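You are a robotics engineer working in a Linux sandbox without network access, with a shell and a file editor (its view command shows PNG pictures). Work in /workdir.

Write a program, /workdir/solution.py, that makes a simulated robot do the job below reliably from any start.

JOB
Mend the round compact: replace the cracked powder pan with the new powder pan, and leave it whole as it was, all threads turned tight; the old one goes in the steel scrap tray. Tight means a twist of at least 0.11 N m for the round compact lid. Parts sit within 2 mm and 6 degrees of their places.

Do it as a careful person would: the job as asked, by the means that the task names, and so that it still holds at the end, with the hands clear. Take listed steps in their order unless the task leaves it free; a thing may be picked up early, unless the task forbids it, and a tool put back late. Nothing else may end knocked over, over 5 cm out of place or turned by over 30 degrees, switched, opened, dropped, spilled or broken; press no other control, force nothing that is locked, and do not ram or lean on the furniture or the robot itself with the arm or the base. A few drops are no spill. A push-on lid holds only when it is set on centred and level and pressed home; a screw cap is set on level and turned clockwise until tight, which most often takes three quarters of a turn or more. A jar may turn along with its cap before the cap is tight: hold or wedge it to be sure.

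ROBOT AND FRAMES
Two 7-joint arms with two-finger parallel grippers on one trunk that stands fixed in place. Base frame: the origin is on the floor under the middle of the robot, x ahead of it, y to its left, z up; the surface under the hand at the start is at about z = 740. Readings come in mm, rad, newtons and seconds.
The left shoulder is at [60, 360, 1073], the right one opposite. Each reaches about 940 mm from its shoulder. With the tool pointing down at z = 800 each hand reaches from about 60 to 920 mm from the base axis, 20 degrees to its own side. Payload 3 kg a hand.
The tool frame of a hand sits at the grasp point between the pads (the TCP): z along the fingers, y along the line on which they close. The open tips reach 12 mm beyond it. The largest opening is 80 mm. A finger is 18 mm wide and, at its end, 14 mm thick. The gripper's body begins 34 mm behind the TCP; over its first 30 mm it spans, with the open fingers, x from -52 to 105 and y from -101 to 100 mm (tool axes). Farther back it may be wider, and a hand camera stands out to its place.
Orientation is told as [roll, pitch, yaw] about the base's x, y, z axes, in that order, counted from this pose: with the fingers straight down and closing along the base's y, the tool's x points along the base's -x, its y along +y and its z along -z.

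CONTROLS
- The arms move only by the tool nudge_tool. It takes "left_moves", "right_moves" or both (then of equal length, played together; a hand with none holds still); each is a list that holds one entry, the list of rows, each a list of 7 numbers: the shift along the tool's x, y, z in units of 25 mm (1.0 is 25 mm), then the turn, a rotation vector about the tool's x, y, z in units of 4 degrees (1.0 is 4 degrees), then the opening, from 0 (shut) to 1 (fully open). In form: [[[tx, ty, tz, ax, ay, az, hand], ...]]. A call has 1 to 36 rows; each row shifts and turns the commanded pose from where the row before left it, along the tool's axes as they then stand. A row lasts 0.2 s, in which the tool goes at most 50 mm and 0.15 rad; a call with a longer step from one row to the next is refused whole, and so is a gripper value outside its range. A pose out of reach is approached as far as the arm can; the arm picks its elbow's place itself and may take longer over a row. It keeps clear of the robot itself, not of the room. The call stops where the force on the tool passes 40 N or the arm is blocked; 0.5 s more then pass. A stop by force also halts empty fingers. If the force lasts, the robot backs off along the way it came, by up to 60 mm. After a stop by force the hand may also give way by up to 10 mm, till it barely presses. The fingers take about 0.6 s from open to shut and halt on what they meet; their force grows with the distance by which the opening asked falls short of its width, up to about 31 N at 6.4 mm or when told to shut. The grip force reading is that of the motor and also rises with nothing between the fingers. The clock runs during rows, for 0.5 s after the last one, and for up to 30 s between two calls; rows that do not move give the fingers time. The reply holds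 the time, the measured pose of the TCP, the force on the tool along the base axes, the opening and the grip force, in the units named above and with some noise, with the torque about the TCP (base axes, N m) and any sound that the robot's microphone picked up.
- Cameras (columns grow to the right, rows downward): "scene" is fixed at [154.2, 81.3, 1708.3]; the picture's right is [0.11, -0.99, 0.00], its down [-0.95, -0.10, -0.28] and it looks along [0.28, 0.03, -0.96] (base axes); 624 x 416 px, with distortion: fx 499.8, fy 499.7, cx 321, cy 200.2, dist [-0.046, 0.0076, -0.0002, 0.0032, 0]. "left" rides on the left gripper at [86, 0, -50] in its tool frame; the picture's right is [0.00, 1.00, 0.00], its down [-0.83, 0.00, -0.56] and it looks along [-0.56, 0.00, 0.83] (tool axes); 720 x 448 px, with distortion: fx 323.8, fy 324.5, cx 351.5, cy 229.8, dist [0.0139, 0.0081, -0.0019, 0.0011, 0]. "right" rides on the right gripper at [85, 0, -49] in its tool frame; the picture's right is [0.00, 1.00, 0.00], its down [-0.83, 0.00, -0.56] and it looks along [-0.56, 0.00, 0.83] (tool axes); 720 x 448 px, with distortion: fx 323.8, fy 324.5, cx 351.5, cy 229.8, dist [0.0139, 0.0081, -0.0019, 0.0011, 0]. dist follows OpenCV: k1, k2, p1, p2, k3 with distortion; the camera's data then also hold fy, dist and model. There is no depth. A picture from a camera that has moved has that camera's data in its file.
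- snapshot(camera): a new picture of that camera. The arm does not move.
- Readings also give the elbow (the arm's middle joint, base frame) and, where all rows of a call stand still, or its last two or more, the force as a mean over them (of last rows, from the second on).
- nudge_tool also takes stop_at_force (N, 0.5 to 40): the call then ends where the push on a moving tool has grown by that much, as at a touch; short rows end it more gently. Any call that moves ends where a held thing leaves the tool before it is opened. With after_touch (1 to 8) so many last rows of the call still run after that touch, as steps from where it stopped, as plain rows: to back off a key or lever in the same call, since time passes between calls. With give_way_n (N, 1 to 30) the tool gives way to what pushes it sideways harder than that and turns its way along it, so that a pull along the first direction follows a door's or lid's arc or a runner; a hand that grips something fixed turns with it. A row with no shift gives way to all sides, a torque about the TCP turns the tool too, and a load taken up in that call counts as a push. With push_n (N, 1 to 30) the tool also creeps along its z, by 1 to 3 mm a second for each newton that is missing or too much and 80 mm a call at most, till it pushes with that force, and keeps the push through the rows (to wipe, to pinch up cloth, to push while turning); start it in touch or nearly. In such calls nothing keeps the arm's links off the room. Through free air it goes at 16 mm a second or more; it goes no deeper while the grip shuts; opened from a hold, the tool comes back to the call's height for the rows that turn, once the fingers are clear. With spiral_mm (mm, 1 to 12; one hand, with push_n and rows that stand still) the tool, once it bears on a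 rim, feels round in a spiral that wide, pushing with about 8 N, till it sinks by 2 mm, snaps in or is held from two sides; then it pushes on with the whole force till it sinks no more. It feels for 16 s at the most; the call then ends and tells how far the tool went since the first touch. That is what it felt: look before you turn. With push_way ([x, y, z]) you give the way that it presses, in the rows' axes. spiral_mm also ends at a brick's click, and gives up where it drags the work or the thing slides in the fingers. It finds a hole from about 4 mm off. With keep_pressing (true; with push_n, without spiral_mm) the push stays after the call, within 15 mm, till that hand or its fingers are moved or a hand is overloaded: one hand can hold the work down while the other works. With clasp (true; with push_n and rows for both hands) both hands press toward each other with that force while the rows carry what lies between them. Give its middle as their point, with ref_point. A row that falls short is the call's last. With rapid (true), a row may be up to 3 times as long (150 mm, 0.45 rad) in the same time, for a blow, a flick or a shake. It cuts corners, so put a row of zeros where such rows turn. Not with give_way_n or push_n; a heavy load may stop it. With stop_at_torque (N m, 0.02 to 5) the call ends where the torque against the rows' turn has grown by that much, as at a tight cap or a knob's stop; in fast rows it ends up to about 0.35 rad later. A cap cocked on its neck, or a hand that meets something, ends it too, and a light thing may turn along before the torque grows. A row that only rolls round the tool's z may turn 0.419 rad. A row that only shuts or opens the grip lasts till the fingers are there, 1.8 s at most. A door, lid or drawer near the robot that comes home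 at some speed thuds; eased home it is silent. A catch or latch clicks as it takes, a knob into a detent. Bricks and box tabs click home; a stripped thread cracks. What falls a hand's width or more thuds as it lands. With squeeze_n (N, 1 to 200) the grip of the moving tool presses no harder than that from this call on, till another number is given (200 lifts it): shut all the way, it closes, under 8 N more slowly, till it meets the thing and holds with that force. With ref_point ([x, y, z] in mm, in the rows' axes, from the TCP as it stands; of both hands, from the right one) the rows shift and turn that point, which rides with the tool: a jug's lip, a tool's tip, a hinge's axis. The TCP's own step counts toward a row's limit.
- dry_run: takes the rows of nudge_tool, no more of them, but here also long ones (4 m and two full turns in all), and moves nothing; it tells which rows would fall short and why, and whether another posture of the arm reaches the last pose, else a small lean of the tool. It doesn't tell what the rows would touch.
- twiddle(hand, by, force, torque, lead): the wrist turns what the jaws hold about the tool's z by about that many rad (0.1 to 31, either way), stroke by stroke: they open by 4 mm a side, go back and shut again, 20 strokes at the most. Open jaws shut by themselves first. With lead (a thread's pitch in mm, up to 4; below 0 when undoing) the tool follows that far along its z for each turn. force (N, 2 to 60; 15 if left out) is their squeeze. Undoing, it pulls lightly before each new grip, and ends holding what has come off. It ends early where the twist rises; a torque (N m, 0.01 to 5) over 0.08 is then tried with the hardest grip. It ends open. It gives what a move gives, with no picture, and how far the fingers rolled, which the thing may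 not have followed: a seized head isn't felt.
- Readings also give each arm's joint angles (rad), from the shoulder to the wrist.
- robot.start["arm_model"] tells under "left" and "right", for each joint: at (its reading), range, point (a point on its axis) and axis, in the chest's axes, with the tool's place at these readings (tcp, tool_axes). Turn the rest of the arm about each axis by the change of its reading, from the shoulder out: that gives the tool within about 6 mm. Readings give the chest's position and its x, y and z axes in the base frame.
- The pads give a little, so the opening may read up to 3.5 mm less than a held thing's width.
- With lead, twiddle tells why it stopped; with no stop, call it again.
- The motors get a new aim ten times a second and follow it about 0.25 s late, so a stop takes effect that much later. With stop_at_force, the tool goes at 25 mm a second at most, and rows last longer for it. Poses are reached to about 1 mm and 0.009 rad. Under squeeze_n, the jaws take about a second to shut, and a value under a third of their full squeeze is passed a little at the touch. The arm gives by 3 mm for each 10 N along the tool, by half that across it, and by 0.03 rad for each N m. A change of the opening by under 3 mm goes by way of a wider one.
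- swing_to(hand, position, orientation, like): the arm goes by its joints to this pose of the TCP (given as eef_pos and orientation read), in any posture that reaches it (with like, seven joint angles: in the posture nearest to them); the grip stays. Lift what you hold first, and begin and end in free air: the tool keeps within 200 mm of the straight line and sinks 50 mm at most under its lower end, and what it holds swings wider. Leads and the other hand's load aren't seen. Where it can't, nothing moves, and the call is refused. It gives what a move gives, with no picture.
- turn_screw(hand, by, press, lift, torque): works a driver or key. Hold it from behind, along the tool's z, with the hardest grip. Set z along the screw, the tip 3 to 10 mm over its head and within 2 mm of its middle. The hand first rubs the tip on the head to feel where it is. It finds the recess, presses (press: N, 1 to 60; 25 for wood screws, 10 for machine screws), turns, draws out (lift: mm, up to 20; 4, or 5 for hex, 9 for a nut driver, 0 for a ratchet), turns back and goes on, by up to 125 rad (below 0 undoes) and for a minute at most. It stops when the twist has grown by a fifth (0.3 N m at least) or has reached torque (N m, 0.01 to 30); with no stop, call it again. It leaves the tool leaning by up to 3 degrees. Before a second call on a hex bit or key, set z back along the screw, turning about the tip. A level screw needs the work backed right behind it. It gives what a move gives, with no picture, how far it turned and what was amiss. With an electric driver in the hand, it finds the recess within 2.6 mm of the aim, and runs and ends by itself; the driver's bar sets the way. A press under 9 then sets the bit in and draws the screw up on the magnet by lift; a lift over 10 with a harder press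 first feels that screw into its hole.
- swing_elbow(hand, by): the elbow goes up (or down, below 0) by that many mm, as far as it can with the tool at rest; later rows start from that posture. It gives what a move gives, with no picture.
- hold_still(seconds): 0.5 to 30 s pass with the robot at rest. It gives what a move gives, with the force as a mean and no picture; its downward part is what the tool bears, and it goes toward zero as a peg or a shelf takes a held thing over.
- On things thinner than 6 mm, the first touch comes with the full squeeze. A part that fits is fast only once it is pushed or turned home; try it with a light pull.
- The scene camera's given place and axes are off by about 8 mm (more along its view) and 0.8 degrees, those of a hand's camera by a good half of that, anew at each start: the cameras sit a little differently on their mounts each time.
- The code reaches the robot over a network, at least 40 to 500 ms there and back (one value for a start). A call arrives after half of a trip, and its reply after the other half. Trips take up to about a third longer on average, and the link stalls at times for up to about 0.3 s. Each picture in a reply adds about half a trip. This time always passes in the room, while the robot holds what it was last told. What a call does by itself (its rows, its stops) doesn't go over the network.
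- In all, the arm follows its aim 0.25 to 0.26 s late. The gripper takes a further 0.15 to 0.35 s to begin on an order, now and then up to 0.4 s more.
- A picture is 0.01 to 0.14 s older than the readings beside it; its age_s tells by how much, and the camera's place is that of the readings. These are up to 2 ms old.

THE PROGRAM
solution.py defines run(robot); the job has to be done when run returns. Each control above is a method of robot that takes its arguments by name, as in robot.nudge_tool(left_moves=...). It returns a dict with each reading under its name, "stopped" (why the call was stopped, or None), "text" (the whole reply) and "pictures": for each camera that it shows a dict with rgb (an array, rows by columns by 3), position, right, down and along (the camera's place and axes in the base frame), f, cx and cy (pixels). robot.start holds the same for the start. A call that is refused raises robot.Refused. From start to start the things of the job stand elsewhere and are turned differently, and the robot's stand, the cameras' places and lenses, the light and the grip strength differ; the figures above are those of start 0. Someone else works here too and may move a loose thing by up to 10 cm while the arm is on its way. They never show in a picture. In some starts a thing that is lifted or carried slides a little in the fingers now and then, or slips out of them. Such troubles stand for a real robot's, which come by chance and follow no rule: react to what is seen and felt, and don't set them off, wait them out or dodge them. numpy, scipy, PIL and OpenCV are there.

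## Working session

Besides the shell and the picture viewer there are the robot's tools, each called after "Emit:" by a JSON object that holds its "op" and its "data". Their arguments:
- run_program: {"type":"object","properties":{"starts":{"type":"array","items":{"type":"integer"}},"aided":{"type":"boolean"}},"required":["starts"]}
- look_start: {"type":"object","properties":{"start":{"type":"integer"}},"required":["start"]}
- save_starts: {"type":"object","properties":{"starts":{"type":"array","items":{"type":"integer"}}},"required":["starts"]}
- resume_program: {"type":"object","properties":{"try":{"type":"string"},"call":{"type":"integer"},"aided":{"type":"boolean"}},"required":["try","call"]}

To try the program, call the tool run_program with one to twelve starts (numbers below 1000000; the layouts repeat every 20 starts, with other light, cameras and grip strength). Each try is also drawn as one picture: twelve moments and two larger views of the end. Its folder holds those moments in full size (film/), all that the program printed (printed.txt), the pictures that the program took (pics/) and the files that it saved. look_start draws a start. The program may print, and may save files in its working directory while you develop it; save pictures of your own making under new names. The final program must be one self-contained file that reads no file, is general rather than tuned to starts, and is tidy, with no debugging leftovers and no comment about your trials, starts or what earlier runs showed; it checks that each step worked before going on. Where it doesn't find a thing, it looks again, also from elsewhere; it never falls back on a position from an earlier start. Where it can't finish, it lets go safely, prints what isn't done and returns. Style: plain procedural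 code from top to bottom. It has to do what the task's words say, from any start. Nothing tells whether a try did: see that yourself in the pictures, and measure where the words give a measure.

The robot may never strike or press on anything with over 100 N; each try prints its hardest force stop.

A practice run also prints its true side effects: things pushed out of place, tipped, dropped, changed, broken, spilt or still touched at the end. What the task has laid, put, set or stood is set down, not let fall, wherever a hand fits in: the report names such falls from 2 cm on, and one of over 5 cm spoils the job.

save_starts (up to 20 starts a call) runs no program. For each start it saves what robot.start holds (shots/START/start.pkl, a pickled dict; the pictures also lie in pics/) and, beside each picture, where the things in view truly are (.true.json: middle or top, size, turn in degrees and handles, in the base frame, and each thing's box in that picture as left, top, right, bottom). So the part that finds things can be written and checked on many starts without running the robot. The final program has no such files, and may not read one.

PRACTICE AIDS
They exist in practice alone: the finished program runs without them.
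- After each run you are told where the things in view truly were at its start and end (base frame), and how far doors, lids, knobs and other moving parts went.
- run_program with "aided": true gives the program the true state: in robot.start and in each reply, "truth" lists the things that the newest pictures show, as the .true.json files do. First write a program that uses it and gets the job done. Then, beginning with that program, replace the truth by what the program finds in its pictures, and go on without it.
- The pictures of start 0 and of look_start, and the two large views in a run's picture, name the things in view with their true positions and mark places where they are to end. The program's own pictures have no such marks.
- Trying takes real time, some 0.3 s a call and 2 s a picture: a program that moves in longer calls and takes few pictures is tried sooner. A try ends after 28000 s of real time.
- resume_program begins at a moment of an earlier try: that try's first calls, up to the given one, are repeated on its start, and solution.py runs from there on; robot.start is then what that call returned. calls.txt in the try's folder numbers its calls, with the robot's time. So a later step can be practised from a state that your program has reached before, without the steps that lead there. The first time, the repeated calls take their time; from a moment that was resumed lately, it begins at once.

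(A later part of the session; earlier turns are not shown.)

Emit:
{"op": "run_program", "data": {"starts": [2,3,4,8,10,12], "aided": true}}

```text
start 2: the program ran to its end; ended at 372 s after 222 calls; force stops 0; side effects: none; picture: runs/019_start2/film.png
truly, at the start (base frame, mm): round compact base middle [531.0, 46.0, 760.0], turned -104.0 degrees; new powder pan middle [444.0, 7.0, 758.0], turned 17.0 degrees; round compact lid middle [531.0, 46.0, 780.0], turned -104.0 degrees; scrap tray top [561.0, 179.0, 756.0], turned -91.0 degrees; steel scrap tray middle [561.0, 179.0, 759.0], turned -91.0 degrees; repairs work board middle [489.0, 15.0, 746.0], turned -91.0 degrees; compact leaflet middle [795.0, 55.0, 873.0], turned -95.0 degrees
truly, at the end (base frame, mm): round compact base middle [536.0, 37.0, 760.0], turned -91.0 degrees; round compact lid middle [536.0, 37.0, 780.0], turned -68.0 degrees; cracked powder pan middle [562.0, 178.0, 762.0], turned -79.0 degrees; scrap tray top [561.0, 178.0, 756.0], turned -91.0 degrees; repairs work board middle [489.0, 14.0, 746.0], turned -91.0 degrees; steel scrap tray middle [561.0, 178.0, 759.0], turned -91.0 degrees; compact leaflet middle [795.0, 55.0, 873.0], turned -95.0 degrees; pink face cloth middle [406.0, -715.0, 761.0]; black sock tray middle [635.0, -475.0, 757.0], turned -90.0 degrees; white guest towel middle [596.0, -700.0, 757.0]
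.8 
   l 362.6 [537.   44.6 787.8] 167 F [-0.3, 0.2, 0.4] Tz -0.01 w 75.2 0.0 {'squeeze_n': 200}
MOVED released round compact lid | round compact base [534.0, 47.0, 760.0] [536.0, 36.0, 760.0] 0
MOVED released round compact lid | new powder pan [535.0, 47.0, 770.0] [536.0, 36.0, 770.0] 0
HELD released round compact lid round compact lid [0.9 8.6 7.8] 0
   l 364.7 [536.1  45.2 819.4] 167 F [0.9, 0.1, 0.3] Tz 0.01 w 75.2 0.1 
   l 371.4 [536.4  45.8 919.9] 0 F [0.0, 0.9, -0.1] Tz 0.0 w 80.1 0.1 
.
.
.
.
.
.
.
.
.
.
.
.
.
.
.
.
.
.
.
.
.
.
.
.
.
.
.
.
.
.
.
.
.
.
.
.
.
.
.
.
.
.
.
.
.
.
.
.
.
.
.
.
.
.
.
.
.
.
.
.
.
.
.
.
.
.
.
.
.
.
.
.
.
.
.
.
.
.
.
.
.
.
.
.
.
.
.
.
.
.
.
.
.
.
.
.
.
.
.
.
.
.
.
.
.
.
.
.
.
.
.
.
.
.
.
.
.
.
.
.
.
.
.
.
.
.
.
.
.
.
.
.
.
.
.
.
.
.
.
.
.
.
.
.
.
.
.
.
.
.
.
.
.
.
.
.
.
.
.
.
.
.
.
.
.
.
.
.
.
.
.
.
.
.
.
.
.
.
.
.
.
.
.
.
.
.
.
.
.
.
.
.
.
.
.
.
.
.
.
.
.
.
.
.
.
.
.
.
.
.
.
.
.
.
.
.
.
.
.
.
.
.
.
.
.
.
.
.
.
.
.
.
.
.
.
.
.
.
.
.
.
.
.
.
.
.
.
.
.
.
.
.
.
.
.
.
.
.
.
.
.
.
.
.
.
.
.
.
.
.
.
.
.
.
.
.
.
.
.
.
.
.
.
.
.
.
.
.
.
.
.
.
.
.
.
.
.
.
.
.
.
.
.
.
.
.
.
.
.
.
.
.
.
.
.
.
.
.
.
.
.
.
.
.
.
.
.
.
.
.
.
.
.
.
.
.
.
.
.
.
.
.
.
.
.
.
.
.
.
.
.
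.
.
.
.
.
.
.
.
.
.
.
.
.
.
.
.
.
.
.
.
.
.
.
.
.
.
.
.
.
.
.
.
.
.
.
.
.
.
.
.
.
.
.
.
.
.
.
.
.
.
.
.
.
.
.
.
.
.
.
.
.
.
.
.
.
.
.
.
.
.
.
.
.
.
.
.
.
.
.
.
.
.
.
.
.
.
.
.
.
.
.
.
.
.
.
.
.
.
.
.
.
.
.
.
.
.
.
.
.
.
.
.
.
.
.
.
.
.
.
.
.
.
.
.
.
.
.
.
.
.
.
.
.
.
.
.
.
.
.
.
.
.
.
.
.
.
.
.
.
.
.
.
.
.
.
.
.
.
.
.
.
.
.
.
.
.
.
.
.
.
.
.
.
.
.
.
.
.
.
.
.
.
.
.
.
.
.
.
.
.
.
.
.
.
.
.
.
.
.
.
.
.
.
.
.
.
.
.
.
.
.
.
.
.
.
.
.
.
.
.
.
.
.
.
.
.
.
.
.
.
.
.
.
.
.
.
.
.
.
.
.
.
.
.
.
.
.
.
.
.
.
.
.
.
.
.
.
.
.
.
.
.
.
.
.
.
.
.
.
.
.
.
.
.
.
.
.
.
.
.
.
.
.
.
.
.
.
.
.
.
.
.
.
.
.
.
.
.
.
.
.
.
.
.
.
.
.
.
.
.
.
.
.
.
.
.
.
.
.
.
.
.
.
.
.
.
.
.
.
.
.
.
.
.
.
.
.
.
.
.
.
.
.
.
.
.
.
.
.
.
.
.
.
.
.
.
.
.
.
.
.
.
.
.
.
.
.
.
.
.
.
.
.
.
.
.
.
.
.
.
.
.
.
.
.
.
.
.
.
.
.
.
.
.
.
.
.
.
.
.
.
.
.
.
.
.
.
.
.
.
.
.
.
.
.
.
.
.
.
.
.
.
.
.
.
.
.
.
.
.
.
.
.
.
.
.
.
.
.
.
.
.
.
.
.
.
.
.
.
.
.
.
.
.
.
.
.
.
.
.
.
.
.
.
.
.
.
.
.
.
.
.
.
.
.
.
.
.
.
.
.
.
.
.
.
.
.
.
.
.
.
.
.
.
.
.
.
.
.
.
.
.
.
.
.
.
.
.
.
.
.
.
.
.
.
.
.
.
.
.
.
.
.
.
.
.
.
.
.
.
.
.
.
.
.
.
.
.
.
.
.
.
.
.
.
.
.
.
.
.
.
.
.
.
.
.
.
.
.
.
.
.
.
.
.
.
.
.
.
.
.
.
.
.
.
.
.
.
.
.
.
.
.
.
.
.
.
.
.
.
.
.
.
.
.
.
.
.
.
.
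.
.
.
.
.
.
.
.
.
.
.
.
.
.
.
.
.
.
.
.
.
.
.
.
.
.
.
.
.
.
.
.
.
.
.
.
.
.
.
.
.
.
.
.
.
.
.
.
.

start 3: the program ran to its end; ended at 275 s after 233 calls; force stops 0; side effects: none; picture: runs/019_start3/film.png
truly, at the start (base frame, mm): round compact base middle [456.0, 24.0, 760.0], turned -50.0 degrees; new powder pan middle [309.0, -133.0, 758.0], turned 121.0 degrees; round compact lid middle [456.0, 24.0, 780.0], turned -50.0 degrees; scrap tray top [435.0, 159.0, 756.0], turned 145.0 degrees; compact leaflet middle [774.0, -17.0, 873.0], turned -77.0 degrees; steel scrap tray middle [435.0, 159.0, 759.0], turned 145.0 degrees; repairs work board middle [431.0, 74.0, 746.0], turned -94.0 degrees; black sock tray middle [585.0, -475.0, 757.0], turned -90.0 degrees
truly, at the end (base frame, mm): round compact base middle [464.0, 22.0, 760.0], turned -52.0 degrees; round compact lid middle [464.0, 22.0, 780.0], turned -5.0 degrees; cracked powder pan middle [435.0, 158.0, 762.0], turned -48.0 degrees; scrap tray top [435.0, 159.0, 756.0], turned 145.0 degrees; repairs work board middle [431.0, 74.0, 746.0], turned -94.0 degrees; steel scrap tray middle [435.0, 159.0, 759.0], turned 145.0 degrees; compact leaflet middle [774.0, -17.0, 873.0], turned -77.0 degrees; black sock tray middle [585.0, -475.0, 757.0], turned -90.0 degrees; pink face cloth middle [356.0, -715.0, 761.0]; white guest towel middle [546.0, -700.0, 757.0]
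 l 268.1 [459.6  23.  786.3] 166 F [0.4, 0.1, 0.1] Tz -0.01 w 75.1 0.0 {'squeeze_n': 200}
MOVED released round compact lid | round compact base [457.0, 23.0, 760.0] [464.0, 22.0, 760.0] 0
MOVED released round compact lid | new powder pan [457.0, 23.0, 770.0] [464.0, 22.0, 770.0] 0
HELD released round compact lid round compact lid [ 4.4 -0.1  6.3] 0
   l 269.2 [457.9  24.8 819.7] 166 F [-0.1, 0.0, -0.7] Tz -0.03 w 75.1 0.0 
   l 275.0 [457.4  23.3 919.1] 0 F [0.1, 0.7, -0.4] Tz 0.01 w 79.9 0.0 
.
.
.
.
.
.
.
.
.
.
.
.
.
.
.
.
.
.
.
.
.
.
.
.
.
.
.
.
.
.
.
.
.
.
.
.
.
.
.
.
.
.
.
.
.
.
.
.
.
.
.
.
.
.
.
.
.
.
.
.
.
.
.
.
.
.
.
.
.
.
.
.
.
.
.
.
.
.
.
.
.
.
.
.
.
.
.
.
.
.
.
.
.
.
.
.
.
.
.
.
.
.
.
.
.
.
.
.
.
.
.
.
.
.
.
.
.
.
.
.
.
.
.
.
.
.
.
.
.
.
.
.
.
.
.
.
.
.
.
.
.
.
.
.
.
.
.
.
.
.
.
.
.
.
.
.
.
.
.
.
.
.
.
.
.
.
.
.
.
.
.
.
.
.
.
.
.
.
.
.
.
.
.
.
.
.
.
.
.
.
.
.
.
.
.
.
.
.
.
.
.
.
.
.
.
.
.
.
.
.
.
.
.
.
.
.
.
.
.
.
.
.
.
.
.
.
.
.
.
.
.
.
.
.
.
.
.
.
.
.
.
.
.
.
.
.
.
.
.
.
.
.
.
.
.
.
.
.
.
.
.
.
.
.
.
.
.
.
.
.
.
.
.
.
.
.
.
.
.
.
.
.
.
.
.
.
.
.
.
.
.
.
.
.
.
.
.
.
.
.
.
.
.
.
.
.
.
.
.
.
.
.
.
.
.
.
.
.
.
.
.
.
.
.
.
.
.
.
.
.
.
.
.
.
.
.
.
.
.
.
.
.
.
.
.
.
.
.
.
.
.
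.
.
.
.
.
.
.
.
.
.
.
.
.
.
.
.
.
.
.
.
.
.
.
.
.
.
.
.
.
.
.
.
.
.
.
.
.
.
.
.
.
.
.
.
.
.
.
.
.
.
.
.
.
.
.
.
.
.
.
.
.
.
.
.
.
.
.
.
.
.
.
.
.
.
.
.
.
.
.
.
.
.
.
.
.
.
.
.
.
.
.
.
.
.
.
.
.
.
.
.
.
.
.
.
.
.
.
.
.
.
.
.
.
.
.
.
.
.
.
.
.
.
.
.
.
.
.
.
.
.
.
.
.
.
.
.
.
.
.
.
.
.
.
.
.
.
.
.
.
.
.
.
.
.
.
.
.
.
.
.
.
.
.
.
.
.
.
.
.
.
.
.
.
.
.
.
.
.
.
.
.
.
.
.
.
.
.
.
.
.
.
.
.
.
.
.
.
.
.
.
.
.
.
.
.
.
.
.
.
.
.
.
.
.
.
.
.
.
.
.
.
.
.
.
.
.
.
.
.
.
.
.
.
.
.
.
.
.
.
.
.
.
.
.
.
.
.
.
.
.
.
.
.
.
.
.
.
.
.
.
.
.
.
.
.
.
.
.
.
.
.
.
.
.
.
.
.
.
.
.
.
.
.
.
.
.
.
.
.
.
.
.
.
.
.
.
.
.
.
.
.
.
.
.
.
.
.
.
.
.
.
.
.
.
.
.
.
.
.
.
.
.
.
.
.
.
.
.
.
.
.
.
.
.
.
.
.
.
.
.
.
.
.
.
.
.
.
.
.
.
.
.
.
.
.
.
.
.
.
.
.
.
.
.
.
.
.
.
.
.
.
.
.
.
.
.
.
.
.
.
.
.
.
.
.
.
.
.
.
.
.
.
.
.
.
.
.
.
.
.
.
.
.
.
.
.
.
.
.
.
.
.
.
.
.
.
.
.
.
.
.
.
.
.
.
.
.
.
.
.
.
.
.
.
.
.
.
.
.
.
.
.
.
.
.
.
.
.
.
.
.
.
.
.
.
.
.
.
.
.
.
.
.
.
.
.
.
.
.
.
.
.
.
.
.
.
.
.
.
.
.
.
.
.
.
.
.
.
.
.
.
.
.
.
.
.
.
.
.
.
.
.
.
.
.
.
.
.
.
.
.
.
.
.
.
.
.
.
.
.
.
.
.
.
.
.
.
.
.
.
.
.
.
.
.
.
.
.
.
.
.
.
.
.
.
.
.
.
.
.
.
.
.
.
.
.
.
.
.
.
.
.
.
.
.
.
.
.
.
.
.
.
.
.
.
.
.
.
.
.
.
.
.
.
.
.
.
.
.
.
.
.
.
.
.
.
.
.
.
.
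.
.
.
.
.
.
.
.
.
.
.
.
.
.
.
.
.
.
.
.
.
.
.
.
.
.
.
.
.
.
.
.
.
.
.
.
.
.
.
.
.
.
.
.
.
.
.
.
.

start 4: the program ran to its end; ended at 300 s after 236 calls; force stops 0; side effects: none; picture: runs/019_start4/film.png
truly, at the start (base frame, mm): round compact base middle [570.0, -99.0, 760.0], turned -112.0 degrees; new powder pan middle [653.0, -89.0, 758.0], turned -99.0 degrees; round compact lid middle [570.0, -99.0, 780.0], turned -112.0 degrees; scrap tray top [662.0, 136.0, 756.0], turned -94.0 degrees; steel scrap tray middle [662.0, 136.0, 759.0], turned -94.0 degrees; repairs work board middle [581.0, -24.0, 746.0], turned -94.0 degrees; compact leaflet middle [933.0, 17.0, 873.0], turned -92.0 degrees; black sock tray middle [735.0, -525.0, 757.0], turned -90.0 degrees
truly, at the end (base frame, mm): round compact base middle [583.0, -97.0, 760.0], turned -110.0 degrees; round compact lid middle [583.0, -97.0, 780.0], turned -63.0 degrees; cracked powder pan middle [662.0, 136.0, 762.0], turned -106.0 degrees; scrap tray top [662.0, 135.0, 756.0], turned -94.0 degrees; repairs work board middle [581.0, -24.0, 746.0], turned -94.0 degrees; steel scrap tray middle [662.0, 135.0, 759.0], turned -94.0 degrees; compact leaflet middle [933.0, 17.0, 873.0], turned -92.0 degrees; pink face cloth middle [506.0, -765.0, 761.0]
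293.2 [573.4 -95.8 785.9] 170 F [0.2, -0.4, 0.4] Tz 0.03 w 75.1 0.0 {'squeeze_n': 200}
MOVED released round compact lid | round compact base [570.0, -96.0, 760.0] [583.0, -97.0, 760.0] 0
MOVED released round compact lid | new powder pan [570.0, -97.0, 770.0] [584.0, -98.0, 770.0] 0
HELD released round compact lid round compact lid [ 9.6 -0.5  6. ] 0
   l 294.5 [570.8 -96.2 815.2] 169 F [0.2, -0.3, -0.8] Tz -0.01 w 75.1 0.1 
   l 300.2 [570.5 -97.  916.4] 0 F [0.1, 0.1, -0.4] Tz 0.0 w 79.8 0.1 
.
.
.
.
.
.
.
.
.
.
.
.
.
.
.
.
.
.
.
.
.
.
.
.
.
.
.
.
.
.
.
.
.
.
.
.
.
.
.
.
.
.
.
.
.
.
.
.
.
.
.
.
.
.
.
.
.
.
.
.
.
.
.
.
.
.
.
.
.
.
.
.
.
.
.
.
.
.
.
.
.
.
.
.
.
.
.
.
.
.
.
.
.
.
.
.
.
.
.
.
.
.
.
.
.
.
.
.
.
.
.
.
.
.
.
.
.
.
.
.
.
.
.
.
.
.
.
.
.
.
.
.
.
.
.
.
.
.
.
.
.
.
.
.
.
.
.
.
.
.
.
.
.
.
.
.
.
.
.
.
.
.
.
.
.
.
.
.
.
.
.
.
.
.
.
.
.
.
.
.
.
.
.
.
.
.
.
.
.
.
.
.
.
.
.
.
.
.
.
.
.
.
.
.
.
.
.
.
.
.
.
.
.
.
.
.
.
.
.
.
.
.
.
.
.
.
.
.
.
.
.
.
.
.
.
.
.
.
.
.
.
.
.
.
.
.
.
.
.
.
.
.
.
.
.
.
.
.
.
.
.
.
.
.
.
.
.
.
.
.
.
.
.
.
.
.
.
.
.
.
.
.
.
.
.
.
.
.
.
.
.
.
.
.
.
.
.
.
.
.
.
.
.
.
.
.
.
.
.
.
.
.
.
.
.
.
.
.
.
.
.
.
.
.
.
.
.
.
.
.
.
.
.
.
.
.
.
.
.
.
.
.
.
.
.
.
.
.
.
.
.
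.
.
.
.
.
.
.
.
.
.
.
.
.
.
.
.
.
.
.
.
.
.
.
.
.
.
.
.
.
.
.
.
.
.
.
.
.
.
.
.
.
.
.
.
.
.
.
.
.
.
.
.
.
.
.
.
.
.
.
.
.
.
.
.
.
.
.
.
.
.
.
.
.
.
.
.
.
.
.
.
.
.
.
.
.
.
.
.
.
.
.
.
.
.
.
.
.
.
.
.
.
.
.
.
.
.
.
.
.
.
.
.
.
.
.
.
.
.
.
.
.
.
.
.
.
.
.
.
.
.
.
.
.
.
.
.
.
.
.
.
.
.
.
.
.
.
.
.
.
.
.
.
.
.
.
.
.
.
.
.
.
.
.
.
.
.
.
.
.
.
.
.
.
.
.
.
.
.
.
.
.
.
.
.
.
.
.
.
.
.
.
.
.
.
.
.
.
.
.
.
.
.
.
.
.
.
.
.
.
.
.
.
.
.
.
.
.
.
.
.
.
.
.
.
.
.
.
.
.
.
.
.
.
.
.
.
.
.
.
.
.
.
.
.
.
.
.
.
.
.
.
.
.
.
.
.
.
.
.
.
.
.
.
.
.
.
.
.
.
.
.
.
.
.
.
.
.
.
.
.
.
.
.
.
.
.
.
.
.
.
.
.
.
.
.
.
.
.
.
.
.
.
.
.
.
.
.
.
.
.
.
.
.
.
.
.
.
.
.
.
.
.
.
.
.
.
.
.
.
.
.
.
.
.
.
.
.
.
.
.
.
.
.
.
.
.
.
.
.
.
.
.
.
.
.
.
.
.
.
.
.
.
.
.
.
.
.
.
.
.
.
.
.
.
.
.
.
.
.
.
.
.
.
.
.
.
.
.
.
.
.
.
.
.
.
.
.
.
.
.
.
.
.
.
.
.
.
.
.
.
.
.
.
.
.
.
.
.
.
.
.
.
.
.
.
.
.
.
.
.
.
.
.
.
.
.
.
.
.
.
.
.
.
.
.
.
.
.
.
.
.
.
.
.
.
.
.
.
.
.
.
.
.
.
.
.
.
.
.
.
.
.
.
.
.
.
.
.
.
.
.
.
.
.
.
.
.
.
.
.
.
.
.
.
.
.
.
.
.
.
.
.
.
.
.
.
.
.
.
.
.
.
.
.
.
.
.
.
.
.
.
.
.
.
.
.
.
.
.
.
.
.
.
.
.
.
.
.
.
.
.
.
.
.
.
.
.
.
.
.
.
.
.
.
.
.
.
.
.
.
.
.
.
.
.
.
.
.
.
.
.
.
.
.
.
.
.
.
.
.
.
.
.
.
.
.
.
.
.
.
.
.
.
.
.
.
.
.
.
.
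.
.
.
.
.
.
.
.
.
.
.
.
.
.
.
.
.
.
.
.
.
.
.
.
.
.
.
.
.
.
.
.
.
.
.
.
.
.
.
.
.
.
.
.
.
.
.
.
.

start 8: the program crashed; ended at 67 s after 54 calls; force stops 0; side effects: none; picture: runs/019_start8/film.png
truly, at the start (base frame, mm): round compact base middle [645.0, -150.0, 760.0], turned -46.0 degrees; new powder pan middle [504.0, -288.0, 758.0], turned 9.0 degrees; round compact lid middle [645.0, -150.0, 780.0], turned -46.0 degrees; scrap tray top [596.0, -9.0, 756.0], turned 12.0 degrees; steel scrap tray middle [596.0, -9.0, 759.0], turned 12.0 degrees; repairs work board middle [584.0, -67.0, 746.0], turned -86.0 degrees
truly, at the end (base frame, mm): round compact base middle [568.0, -231.0, 760.0], turned -175.0 degrees; new powder pan middle [504.0, -288.0, 758.0], turned 9.0 degrees; round compact lid middle [568.0, -231.0, 784.0], turned -38.0 degrees; scrap tray top [596.0, -9.0, 756.0], turned 12.0 degrees; repairs work board middle [584.0, -67.0, 746.0], turned -86.0 degrees; steel scrap tray middle [596.0, -9.0, 759.0], turned 12.0 degrees; black sock tray middle [735.0, -525.0, 757.0], turned -90.0 degrees; compact leaflet middle [922.0, -47.0, 873.0], turned -91.0 degrees

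.
.
.
.
.
.
.
.
.
.
.
.
.
.
.
.
.
.
.
.
.
.
.
.
.
.
.
.
.
.
.
.
.
.
.
.
.
.
.
.
.
.
.
.
.
.
.
.
.
.
.
.
.
.
.
.
.
.
.
.
.
.
.
.
.
.
.
.
.
.
.
.
.
.
.
.
.
.
.
.
.
.
.
.
.
.
.
.
.
.
.
.
.
.
.
.
.
.
.
.
.
.
.
.
.
.
.
.
.
.
.
.
.
.
.
.
.
.
.
.
.
.
.
.
.
.
.
.
.
.
.
.
.
.
.
.
.
.
.
.
.
.
.
.
.
.
.
.
.
.
.
.
.
.
.
.
.
.
.
.
.
.
.
.
.
.
.
.
.
.
.
.
.
.
.
.
.
.
.
.
.
.
.
.
.
.
.
.
.
.
.
.
.
.
.
.
.
.
.
.
.
.
.
.
.
.
.
.
.
.
.
.
.
.
.
.
.
.
.
.
.
.
.
.
.
.
.
.
.
.
.
.
.
.
.
.
.
.
.
.
.
.
.
.
.
.
.
.
.
.
.
.
.
.
.
.
.
.
.
.
.
.
.
.
.
.
.
.
.
.
.
.
.
.
.
.
.
.
.
.
.
.
.
.
.
.
.
.
.
.
.
.
.
.
.
.
.
.
.
.
.
.
.
.
.
.
.
.
.
.
.
.
.
.
.
.
.
.
.
.
.
.
.
.
.
.
.
.
.
.
.
.
.
.
.
.
.
.
.
.
.
.
.
.
.
.
.
.
.
.
.
.
.
.
.
.
.
.
.
.
.
.
.
.
.
.
.
.
.
.
.
.
.
.
.
.
.
.
.
.
.
.
.
.
.
.
.
.
.
.
.
.
.
.
.
.
.
.
.
.
.
.
.
.
.
.
.
.
.
.
.
.
.
.
.
.
.
.
.
.
.
.
.
.
.
.
.
.
.
.
.
.
.
.
.
.
.
.
.
.
.
.
.
.
.
.
.
.
.
.
.
.
.
.
.
.
.
.
.
.
.
.
.
.
.
.
.
.
.
.
.
.
.
.
.
.
.
.
.
.
.
.
.
.
.
.
.
.
.
.
.
.
.
.
.
.
.
.
.
.
.
.
.
.
.
.
.
.
.
.
.
.
.
.
.
.
.
.
.
.
.
.
.
.
.
.
.
.
.
.
.
.
.
.
.
.
.
.
.
.
.
.
.
.
.
.
.
.
.
.
.
.
.
.
.
.
.
.
.
.
.
.
.
.
.
.
.
.
.
.
.
.
.
.
.
.
.
.
.
.
.
.
.
.
.
.
.
.
.
.
.
.
.
.
.
.
.
.
.
.
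.
.
.
.
.
.
.
.
.
.
.
.
.
.
.
.
.
.
.
.
.
.
.
.
.
.
.
.
.
.
.
.
.
.
.
.
.
.
.
.
.
.
.
.
.
.
.
.
.
.
.
.
.
.
.
.
.
.
.
.
.
.
.
.
.
.
.
.
.
.
.
.
.
.
.
.
.
.
.
.
.
.
.
.
.
.
.
.
.
.
.
.
.
.
.
.
.
.
.
.
.
.
.
.
.
.
.
.
.
.
.
.
.
.
.
.
.
.
.
.
.
.
.
.
.
.
.
.
.
.
.
.
.
.
.
.
.
.
.
.
.
.
.
.
.
.
.
.
.
.
.
.
.
.
.
.
.
.
.
.
.
.
.
.
.
.
.
.
.
.
.
.
.
.
.
.
.
.
.
.
.
.
.
.
.
.
.
.
.
.
.
.
.
.
.
.
.
.
.
.
.
.
.
.
.
.
.
.
.
.
.
.
.
.
.
.
.
.
.
.
.
.
.
.
.
.
.
.
.
.
.
.
.
.
.
.
.
.
.
.
.
.
.
.
.
.
.

Traceback (most recent call last):
  File "solution.py", line 202, in run
    try: job(robot)
         ~~~^^^^^^^
  File "solution.py", line 207, in job
    try: _job(robot)
         ~~~~^^^^^^^
  File "solution.py", line 178, in job
    if n == PUFF: take(arm, n)
                  ~~~~^^^^^^^^
  File "solution.py", line 124, in take
    p = hover(arm, n, yaw)
  File "solution.py", line 117, in hover
    c = C(n); z = foot(n) + GZ[n]
  File "solution.py", line 113, in C
    def C(n): return np.array(T[n]['centre'], float)
                              ~^^^
KeyError: 'powder puff'

start 10: the program ran to its end; ended at 274 s after 234 calls; force stops 0; side effects: none; picture: runs/019_start10/film.png
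truly, at the start (base frame, mm): round compact base middle [350.0, -7.0, 760.0], turned -105.0 degrees; new powder pan middle [444.0, -18.0, 758.0], turned 178.0 degrees; round compact lid middle [350.0, -7.0, 780.0], turned -105.0 degrees; scrap tray top [510.0, 201.0, 756.0], turned -93.0 degrees; steel scrap tray middle [510.0, 201.0, 759.0], turned -93.0 degrees; compact leaflet middle [771.0, 80.0, 873.0], turned -93.0 degrees; repairs work board middle [432.0, 39.0, 746.0], turned -93.0 degrees; black sock tray middle [585.0, -475.0, 757.0], turned -90.0 degrees
truly, at the end (base frame, mm): round compact base middle [545.0, 232.0, 764.0], turned 162.0 degrees; new powder pan middle [559.0, 281.0, 762.0], turned -132.0 degrees; powder puff middle [637.0, 375.0, 761.0], turned -113.0 degrees; gold bezel middle [559.0, 282.0, 770.0], turned -46.0 degrees; round compact lid middle [527.0, 238.0, 784.0], turned 168.0 degrees; cracked powder pan middle [545.0, 231.0, 774.0], turned 136.0 degrees; scrap tray top [529.0, 256.0, 756.0], turned -95.0 degrees; steel scrap tray middle [529.0, 256.0, 759.0], turned -95.0 degrees; repairs work board middle [432.0, 39.0, 746.0], turned -93.0 degrees; compact leaflet middle [771.0, 80.0, 873.0], turned -93.0 degrees; black sock tray middle [585.0, -475.0, 757.0], turned -90.0 degrees; pink face cloth middle [356.0, -715.0, 761.0]; white guest towel middle [546.0, -700.0, 757.0]
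0
MOVED released round compact lid | new powder pan [534.0, 288.0, 766.0] [559.0, 281.0, 762.0] 0
MOVED released round compact lid | powder puff [535.0, 262.0, 801.0] [637.0, 375.0, 761.0] 90
MOVED released round compact lid | gold bezel [535.0, 291.0, 770.0] [559.0, 282.0, 770.0] 10
HELD released round compact lid round compact lid [-1.7  0.1  1.3] 30
   l 272.2 [523.6 236.1 817.2] 3 F [-0.1, -0.6, -1.0] Tz 0.03 w 75.4 0.0 
   l 273.7 [521.3 237.2 917.7] 0 F [0.4, 0.6, 0.7] Tz 0.0 w 80.0 0.0 
.
.
.
.
.
.
.
.
.
.
.
.
.
.
.
.
.
.
.
.
.
.
.
.
.
.
.
.
.
.
.
.
.
.
.
.
.
.
.
.
.
.
.
.
.
.
.
.
.
.
.
.
.
.
.
.
.
.
.
.
.
.
.
.
.
.
.
.
.
.
.
.
.
.
.
.
.
.
.
.
.
.
.
.
.
.
.
.
.
.
.
.
.
.
.
.
.
.
.
.
.
.
.
.
.
.
.
.
.
.
.
.
.
.
.
.
.
.
.
.
.
.
.
.
.
.
.
.
.
.
.
.
.
.
.
.
.
.
.
.
.
.
.
.
.
.
.
.
.
.
.
.
.
.
.
.
.
.
.
.
.
.
.
.
.
.
.
.
.
.
.
.
.
.
.
.
.
.
.
.
.
.
.
.
.
.
.
.
.
.
.
.
.
.
.
.
.
.
.
.
.
.
.
.
.
.
.
.
.
.
.
.
.
.
.
.
.
.
.
.
.
.
.
.
.
.
.
.
.
.
.
.
.
.
.
.
.
.
.
.
.
.
.
.
.
.
.
.
.
.
.
.
.
.
.
.
.
.
.
.
.
.
.
.
.
.
.
.
.
.
.
.
.
.
.
.
.
.
.
.
.
.
.
.
.
.
.
.
.
.
.
.
.
.
.
.
.
.
.
.
.
.
.
.
.
.
.
.
.
.
.
.
.
.
.
.
.
.
.
.
.
.
.
.
.
.
.
.
.
.
.
.
.
.
.
.
.
.
.
.
.
.
.
.
.
.
.
.
.
.
.
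.
.
.
.
.
.
.
.
.
.
.
.
.
.
.
.
.
.
.
.
.
.
.
.
.
.
.
.
.
.
.
.
.
.
.
.
.
.
.
.
.
.
.
.
.
.
.
.
.
.
.
.
.
.
.
.
.
.
.
.
.
.
.
.
.
.
.
.
.
.
.
.
.
.
.
.
.
.
.
.
.
.
.
.
.
.
.
.
.
.
.
.
.
.
.
.
.
.
.
.
.
.
.
.
.
.
.
.
.
.
.
.
.
.
.
.
.
.
.
.
.
.
.
.
.
.
.
.
.
.
.
.
.
.
.
.
.
.
.
.
.
.
.
.
.
.
.
.
.
.
.
.
.
.
.
.
.
.
.
.
.
.
.
.
.
.
.
.
.
.
.
.
.
.
.
.
.
.
.
.
.
.
.
.
.
.
.
.
.
.
.
.
.
.
.
.
.
.
.
.
.
.
.
.
.
.
.
.
.
.
.
.
.
.
.
.
.
.
.
.
.
.
.
.
.
.
.
.
.
.
.
.
.
.
.
.
.
.
.
.
.
.
.
.
.
.
.
.
.
.
.
.
.
.
.
.
.
.
.
.
.
.
.
.
.
.
.
.
.
.
.
.
.
.
.
.
.
.
.
.
.
.
.
.
.
.
.
.
.
.
.
.
.
.
.
.
.
.
.
.
.
.
.
.
.
.
.
.
.
.
.
.
.
.
.
.
.
.
.
.
.
.
.
.
.
.
.
.
.
.
.
.
.
.
.
.
.
.
.
.
.
.
.
.
.
.
.
.
.
.
.
.
.
.
.
.
.
.
.
.
.
.
.
.
.
.
.
.
.
.
.
.
.
.
.
.
.
.
.
.
.
.
.
.
.
.
.
.
.
.
.
.
.
.
.
.
.
.
.
.
.
.
.
.
.
.
.
.
.
.
.
.
.
.
.
.
.
.
.
.
.
.
.
.
.
.
.
.
.
.
.
.
.
.
.
.
.
.
.
.
.
.
.
.
.
.
.
.
.
.
.
.
.
.
.
.
.
.
.
.
.
.
.
.
.
.
.
.
.
.
.
.
.
.
.
.
.
.
.
.
.
.
.
.
.
.
.
.
.
.
.
.
.
.
.
.
.
.
.
.
.
.
.
.
.
.
.
.
.
.
.
.
.
.
.
.
.
.
.
.
.
.
.
.
.
.
.
.
.
.
.
.
.
.
.
.
.
.
.
.
.
.
.
.
.
.
.
.
.
.
.
.
.
.
.
.
.
.
.
.
.
.
.
.
.
.
.
.
.
.
.
.
.
.
.
.
.
.
.
.
.
.
.
.
.
.
.
.
.
.
.
.
.
.
.
.
.
.
.
.
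.
.
.
.
.
.
.
.
.
.
.
.
.
.
.
.
.
.
.
.
.
.
.
.
.
.
.
.
.
.
.
.
.
.
.
.
.
.
.
.
.
.
.
.
.
.
.
.
.

start 12: the program ran to its end; ended at 319 s after 244 calls; force stops 0; side effects: none; picture: runs/019_start12/film.png
truly, at the start (base frame, mm): round compact base middle [361.0, 5.0, 760.0], turned -53.0 degrees; new powder pan middle [404.0, -149.0, 758.0], turned -136.0 degrees; round compact lid middle [361.0, 5.0, 780.0], turned -53.0 degrees; scrap tray top [501.0, 124.0, 756.0], turned -17.0 degrees; steel scrap tray middle [501.0, 124.0, 759.0], turned -17.0 degrees; repairs work board middle [478.0, 44.0, 746.0], turned -91.0 degrees; compact leaflet middle [829.0, 103.0, 873.0], turned -105.0 degrees; black sock tray middle [635.0, -375.0, 757.0], turned -90.0 degrees
truly, at the end (base frame, mm): round compact base middle [529.0, 158.0, 764.0], turned -164.0 degrees; new powder pan middle [548.0, 209.0, 762.0], turned -53.0 degrees; powder puff middle [548.0, 246.0, 766.0], turned -29.0 degrees; gold bezel middle [542.0, 292.0, 753.0], turned 8.0 degrees; round compact lid middle [522.0, 170.0, 784.0], turned -159.0 degrees; scrap tray top [520.0, 185.0, 756.0], turned -17.0 degrees; steel scrap tray middle [520.0, 185.0, 759.0], turned -17.0 degrees; repairs work board middle [478.0, 44.0, 746.0], turned -91.0 degrees; compact leaflet middle [829.0, 103.0, 873.0], turned -105.0 degrees; pink face cloth middle [406.0, -615.0, 761.0]; white guest towel middle [596.0, -600.0, 757.0]; black sock tray middle [635.0, -375.0, 757.0], turned -90.0 degrees

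MOVED released round compact lid | powder puff [505.0, 123.0, 793.0] [548.0, 246.0, 766.0] 30
MOVED released round compact lid | gold bezel [513.0, 158.0, 780.0] [542.0, 292.0, 753.0] 16
MOVED released round compact lid | steel scrap tray [521.0, 191.0, 759.0] [520.0, 185.0, 759.0] 0
HELD released round compact lid round compact lid [0.6 0.7 5. ] 28
   l 317.4 [519.4 167.1 820.7] 6 F [0.1, -0.1, -0.3] Tz -0.02 w 75.0 0.1 
   l 319.3 [520.5 165.4 920.7] 0 F [0.7, 0.6, 0.3] Tz -0.02 w 80.0 0.1 
.
.
.
.
.
.
.
.
.
.
.
.
.
.
.
.
.
.
.
.
.
.
.
.
.
.
.
.
.
.
.
.
.
.
.
.
.
.
.
.
.
.
.
.
.
.
.
.
.
.
.
.
.
.
.
.
.
.
.
.
.
.
.
.
.
.
.
.
.
.
.
.
.
.
.
.
.
.
.
.
.
.
.
.
.
.
.
.
.
.
.
.
.
.
.
.
.
.
.
.
.
.
.
.
.
.
.
.
.
.
.
.
.
.
.
.
.
.
.
.
.
.
.
.
.
.
.
.
.
.
.
.
.
.
.
.
.
.
.
.
.
.
.
.
.
.
.
.
.
.
.
.
.
.
.
.
.
.
.
.
.
.
.
.
.
.
.
.
.
.
.
.
.
.
.
.
.
.
.
.
.
.
.
.
.
.
.
.
.
.
.
.
.
.
.
.
.
.
.
.
.
.
.
.
.
.
.
.
.
.
.
.
.
.
.
.
.
.
.
.
.
.
.
.
.
.
.
.
.
.
.
.
.
.
.
.
.
.
.
.
.
.
.
.
.
.
.
.
.
.
.
.
.
.
.
.
.
.
.
.
.
.
.
.
.
.
.
.
.
.
.
.
.
.
.
.
.
.
.
.
.
.
.
.
.
.
.
.
.
.
.
.
.
.
.
.
.
.
.
.
.
.
.
.
.
.
.
.
.
.
.
.
.
.
.
.
.
.
.
.
.
.
.
.
.
.
.
.
.
.
.
.
.
.
.
.
.
.
.
.
.
.
.
.
.
.
.
.
.
.
.
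.
.
.
.
.
.
.
.
.
.
.
.
.
.
.
.
.
.
.
.
.
.
.
.
.
.
.
.
.
.
.
.
.
.
.
.
.
.
.
.
.
.
.
.
.
.
.
.
.
.
.
.
.
.
.
.
.
.
.
.
.
.
.
.
.
.
.
.
.
.
.
.
.
.
.
.
.
.
.
.
.
.
.
.
.
.
.
.
.
.
.
.
.
.
.
.
.
.
.
.
.
.
.
.
.
.
.
.
.
.
.
.
.
.
.
.
.
.
.
.
.
.
.
.
.
.
.
.
.
.
.
.
.
.
.
.
.
.
.
.
.
.
.
.
.
.
.
.
.
.
.
.
.
.
.
.
.
.
.
.
.
.
.
.
.
.
.
.
.
.
.
.
.
.
.
.
.
.
.
.
.
.
.
.
.
.
.
.
.
.
.
.
.
.
.
.
.
.
.
.
.
.
.
.
.
.
.
.
.
.
.
.
.
.
.
.
.
.
.
.
.
.
.
.
.
.
.
.
.
.
.
.
.
.
.
.
.
.
.
.
.
.
.
.
.
.
.
.
.
.
.
.
.
.
.
.
.
.
.
.
.
.
.
.
.
.
.
.
.
.
.
.
.
.
.
.
.
.
.
.
.
.
.
.
.
.
.
.
.
.
.
.
.
.
.
.
.
.
.
.
.
.
.
.
.
.
.
.
.
.
.
.
.
.
.
.
.
.
.
.
.
.
.
.
.
.
.
.
.
.
.
.
.
.
.
.
.
.
.
.
.
.
.
.
.
.
.
.
.
.
.
.
.
.
.
.
.
.
.
.
.
.
.
.
.
.
.
.
.
.
.
.
.
.
.
.
.
.
.
.
.
.
.
.
.
.
.
.
.
.
.
.
.
.
.
.
.
.
.
.
.
.
.
.
.
.
.
.
.
.
.
.
.
.
.
.
.
.
.
.
.
.
.
.
.
.
.
.
.
.
.
.
.
.
.
.
.
.
.
.
.
.
.
.
.
.
.
.
.
.
.
.
.
.
.
.
.
.
.
.
.
.
.
.
.
.
.
.
.
.
.
.
.
.
.
.
.
.
.
.
.
.
.
.
.
.
.
.
.
.
.
.
.
.
.
.
.
.
.
.
.
.
.
.
.
.
.
.
.
.
.
.
.
.
.
.
.
.
.
.
.
.
.
.
.
.
.
.
.
.
.
.
.
.
.
.
.
.
.
.
.
.
.
.
.
.
.
.
.
.
.
.
.
.
.
.
.
.
.
.
.
.
.
.
.
.
.
.
.
.
.
.
.
.
.
.
.
.
.
.
.
.
.
.
.
.
.
.
.
.
.
.
.
.
.
.
.
.
.
.
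.
.
.
.
.
.
.
.
.
.
.
.
.
.
.
.
.
.
.
.
.
.
.
.
.
.
.
.
.
.
.
.
.
.
.
.
.
.
.
.
.
.
.
.
.
.
.
.
.
```

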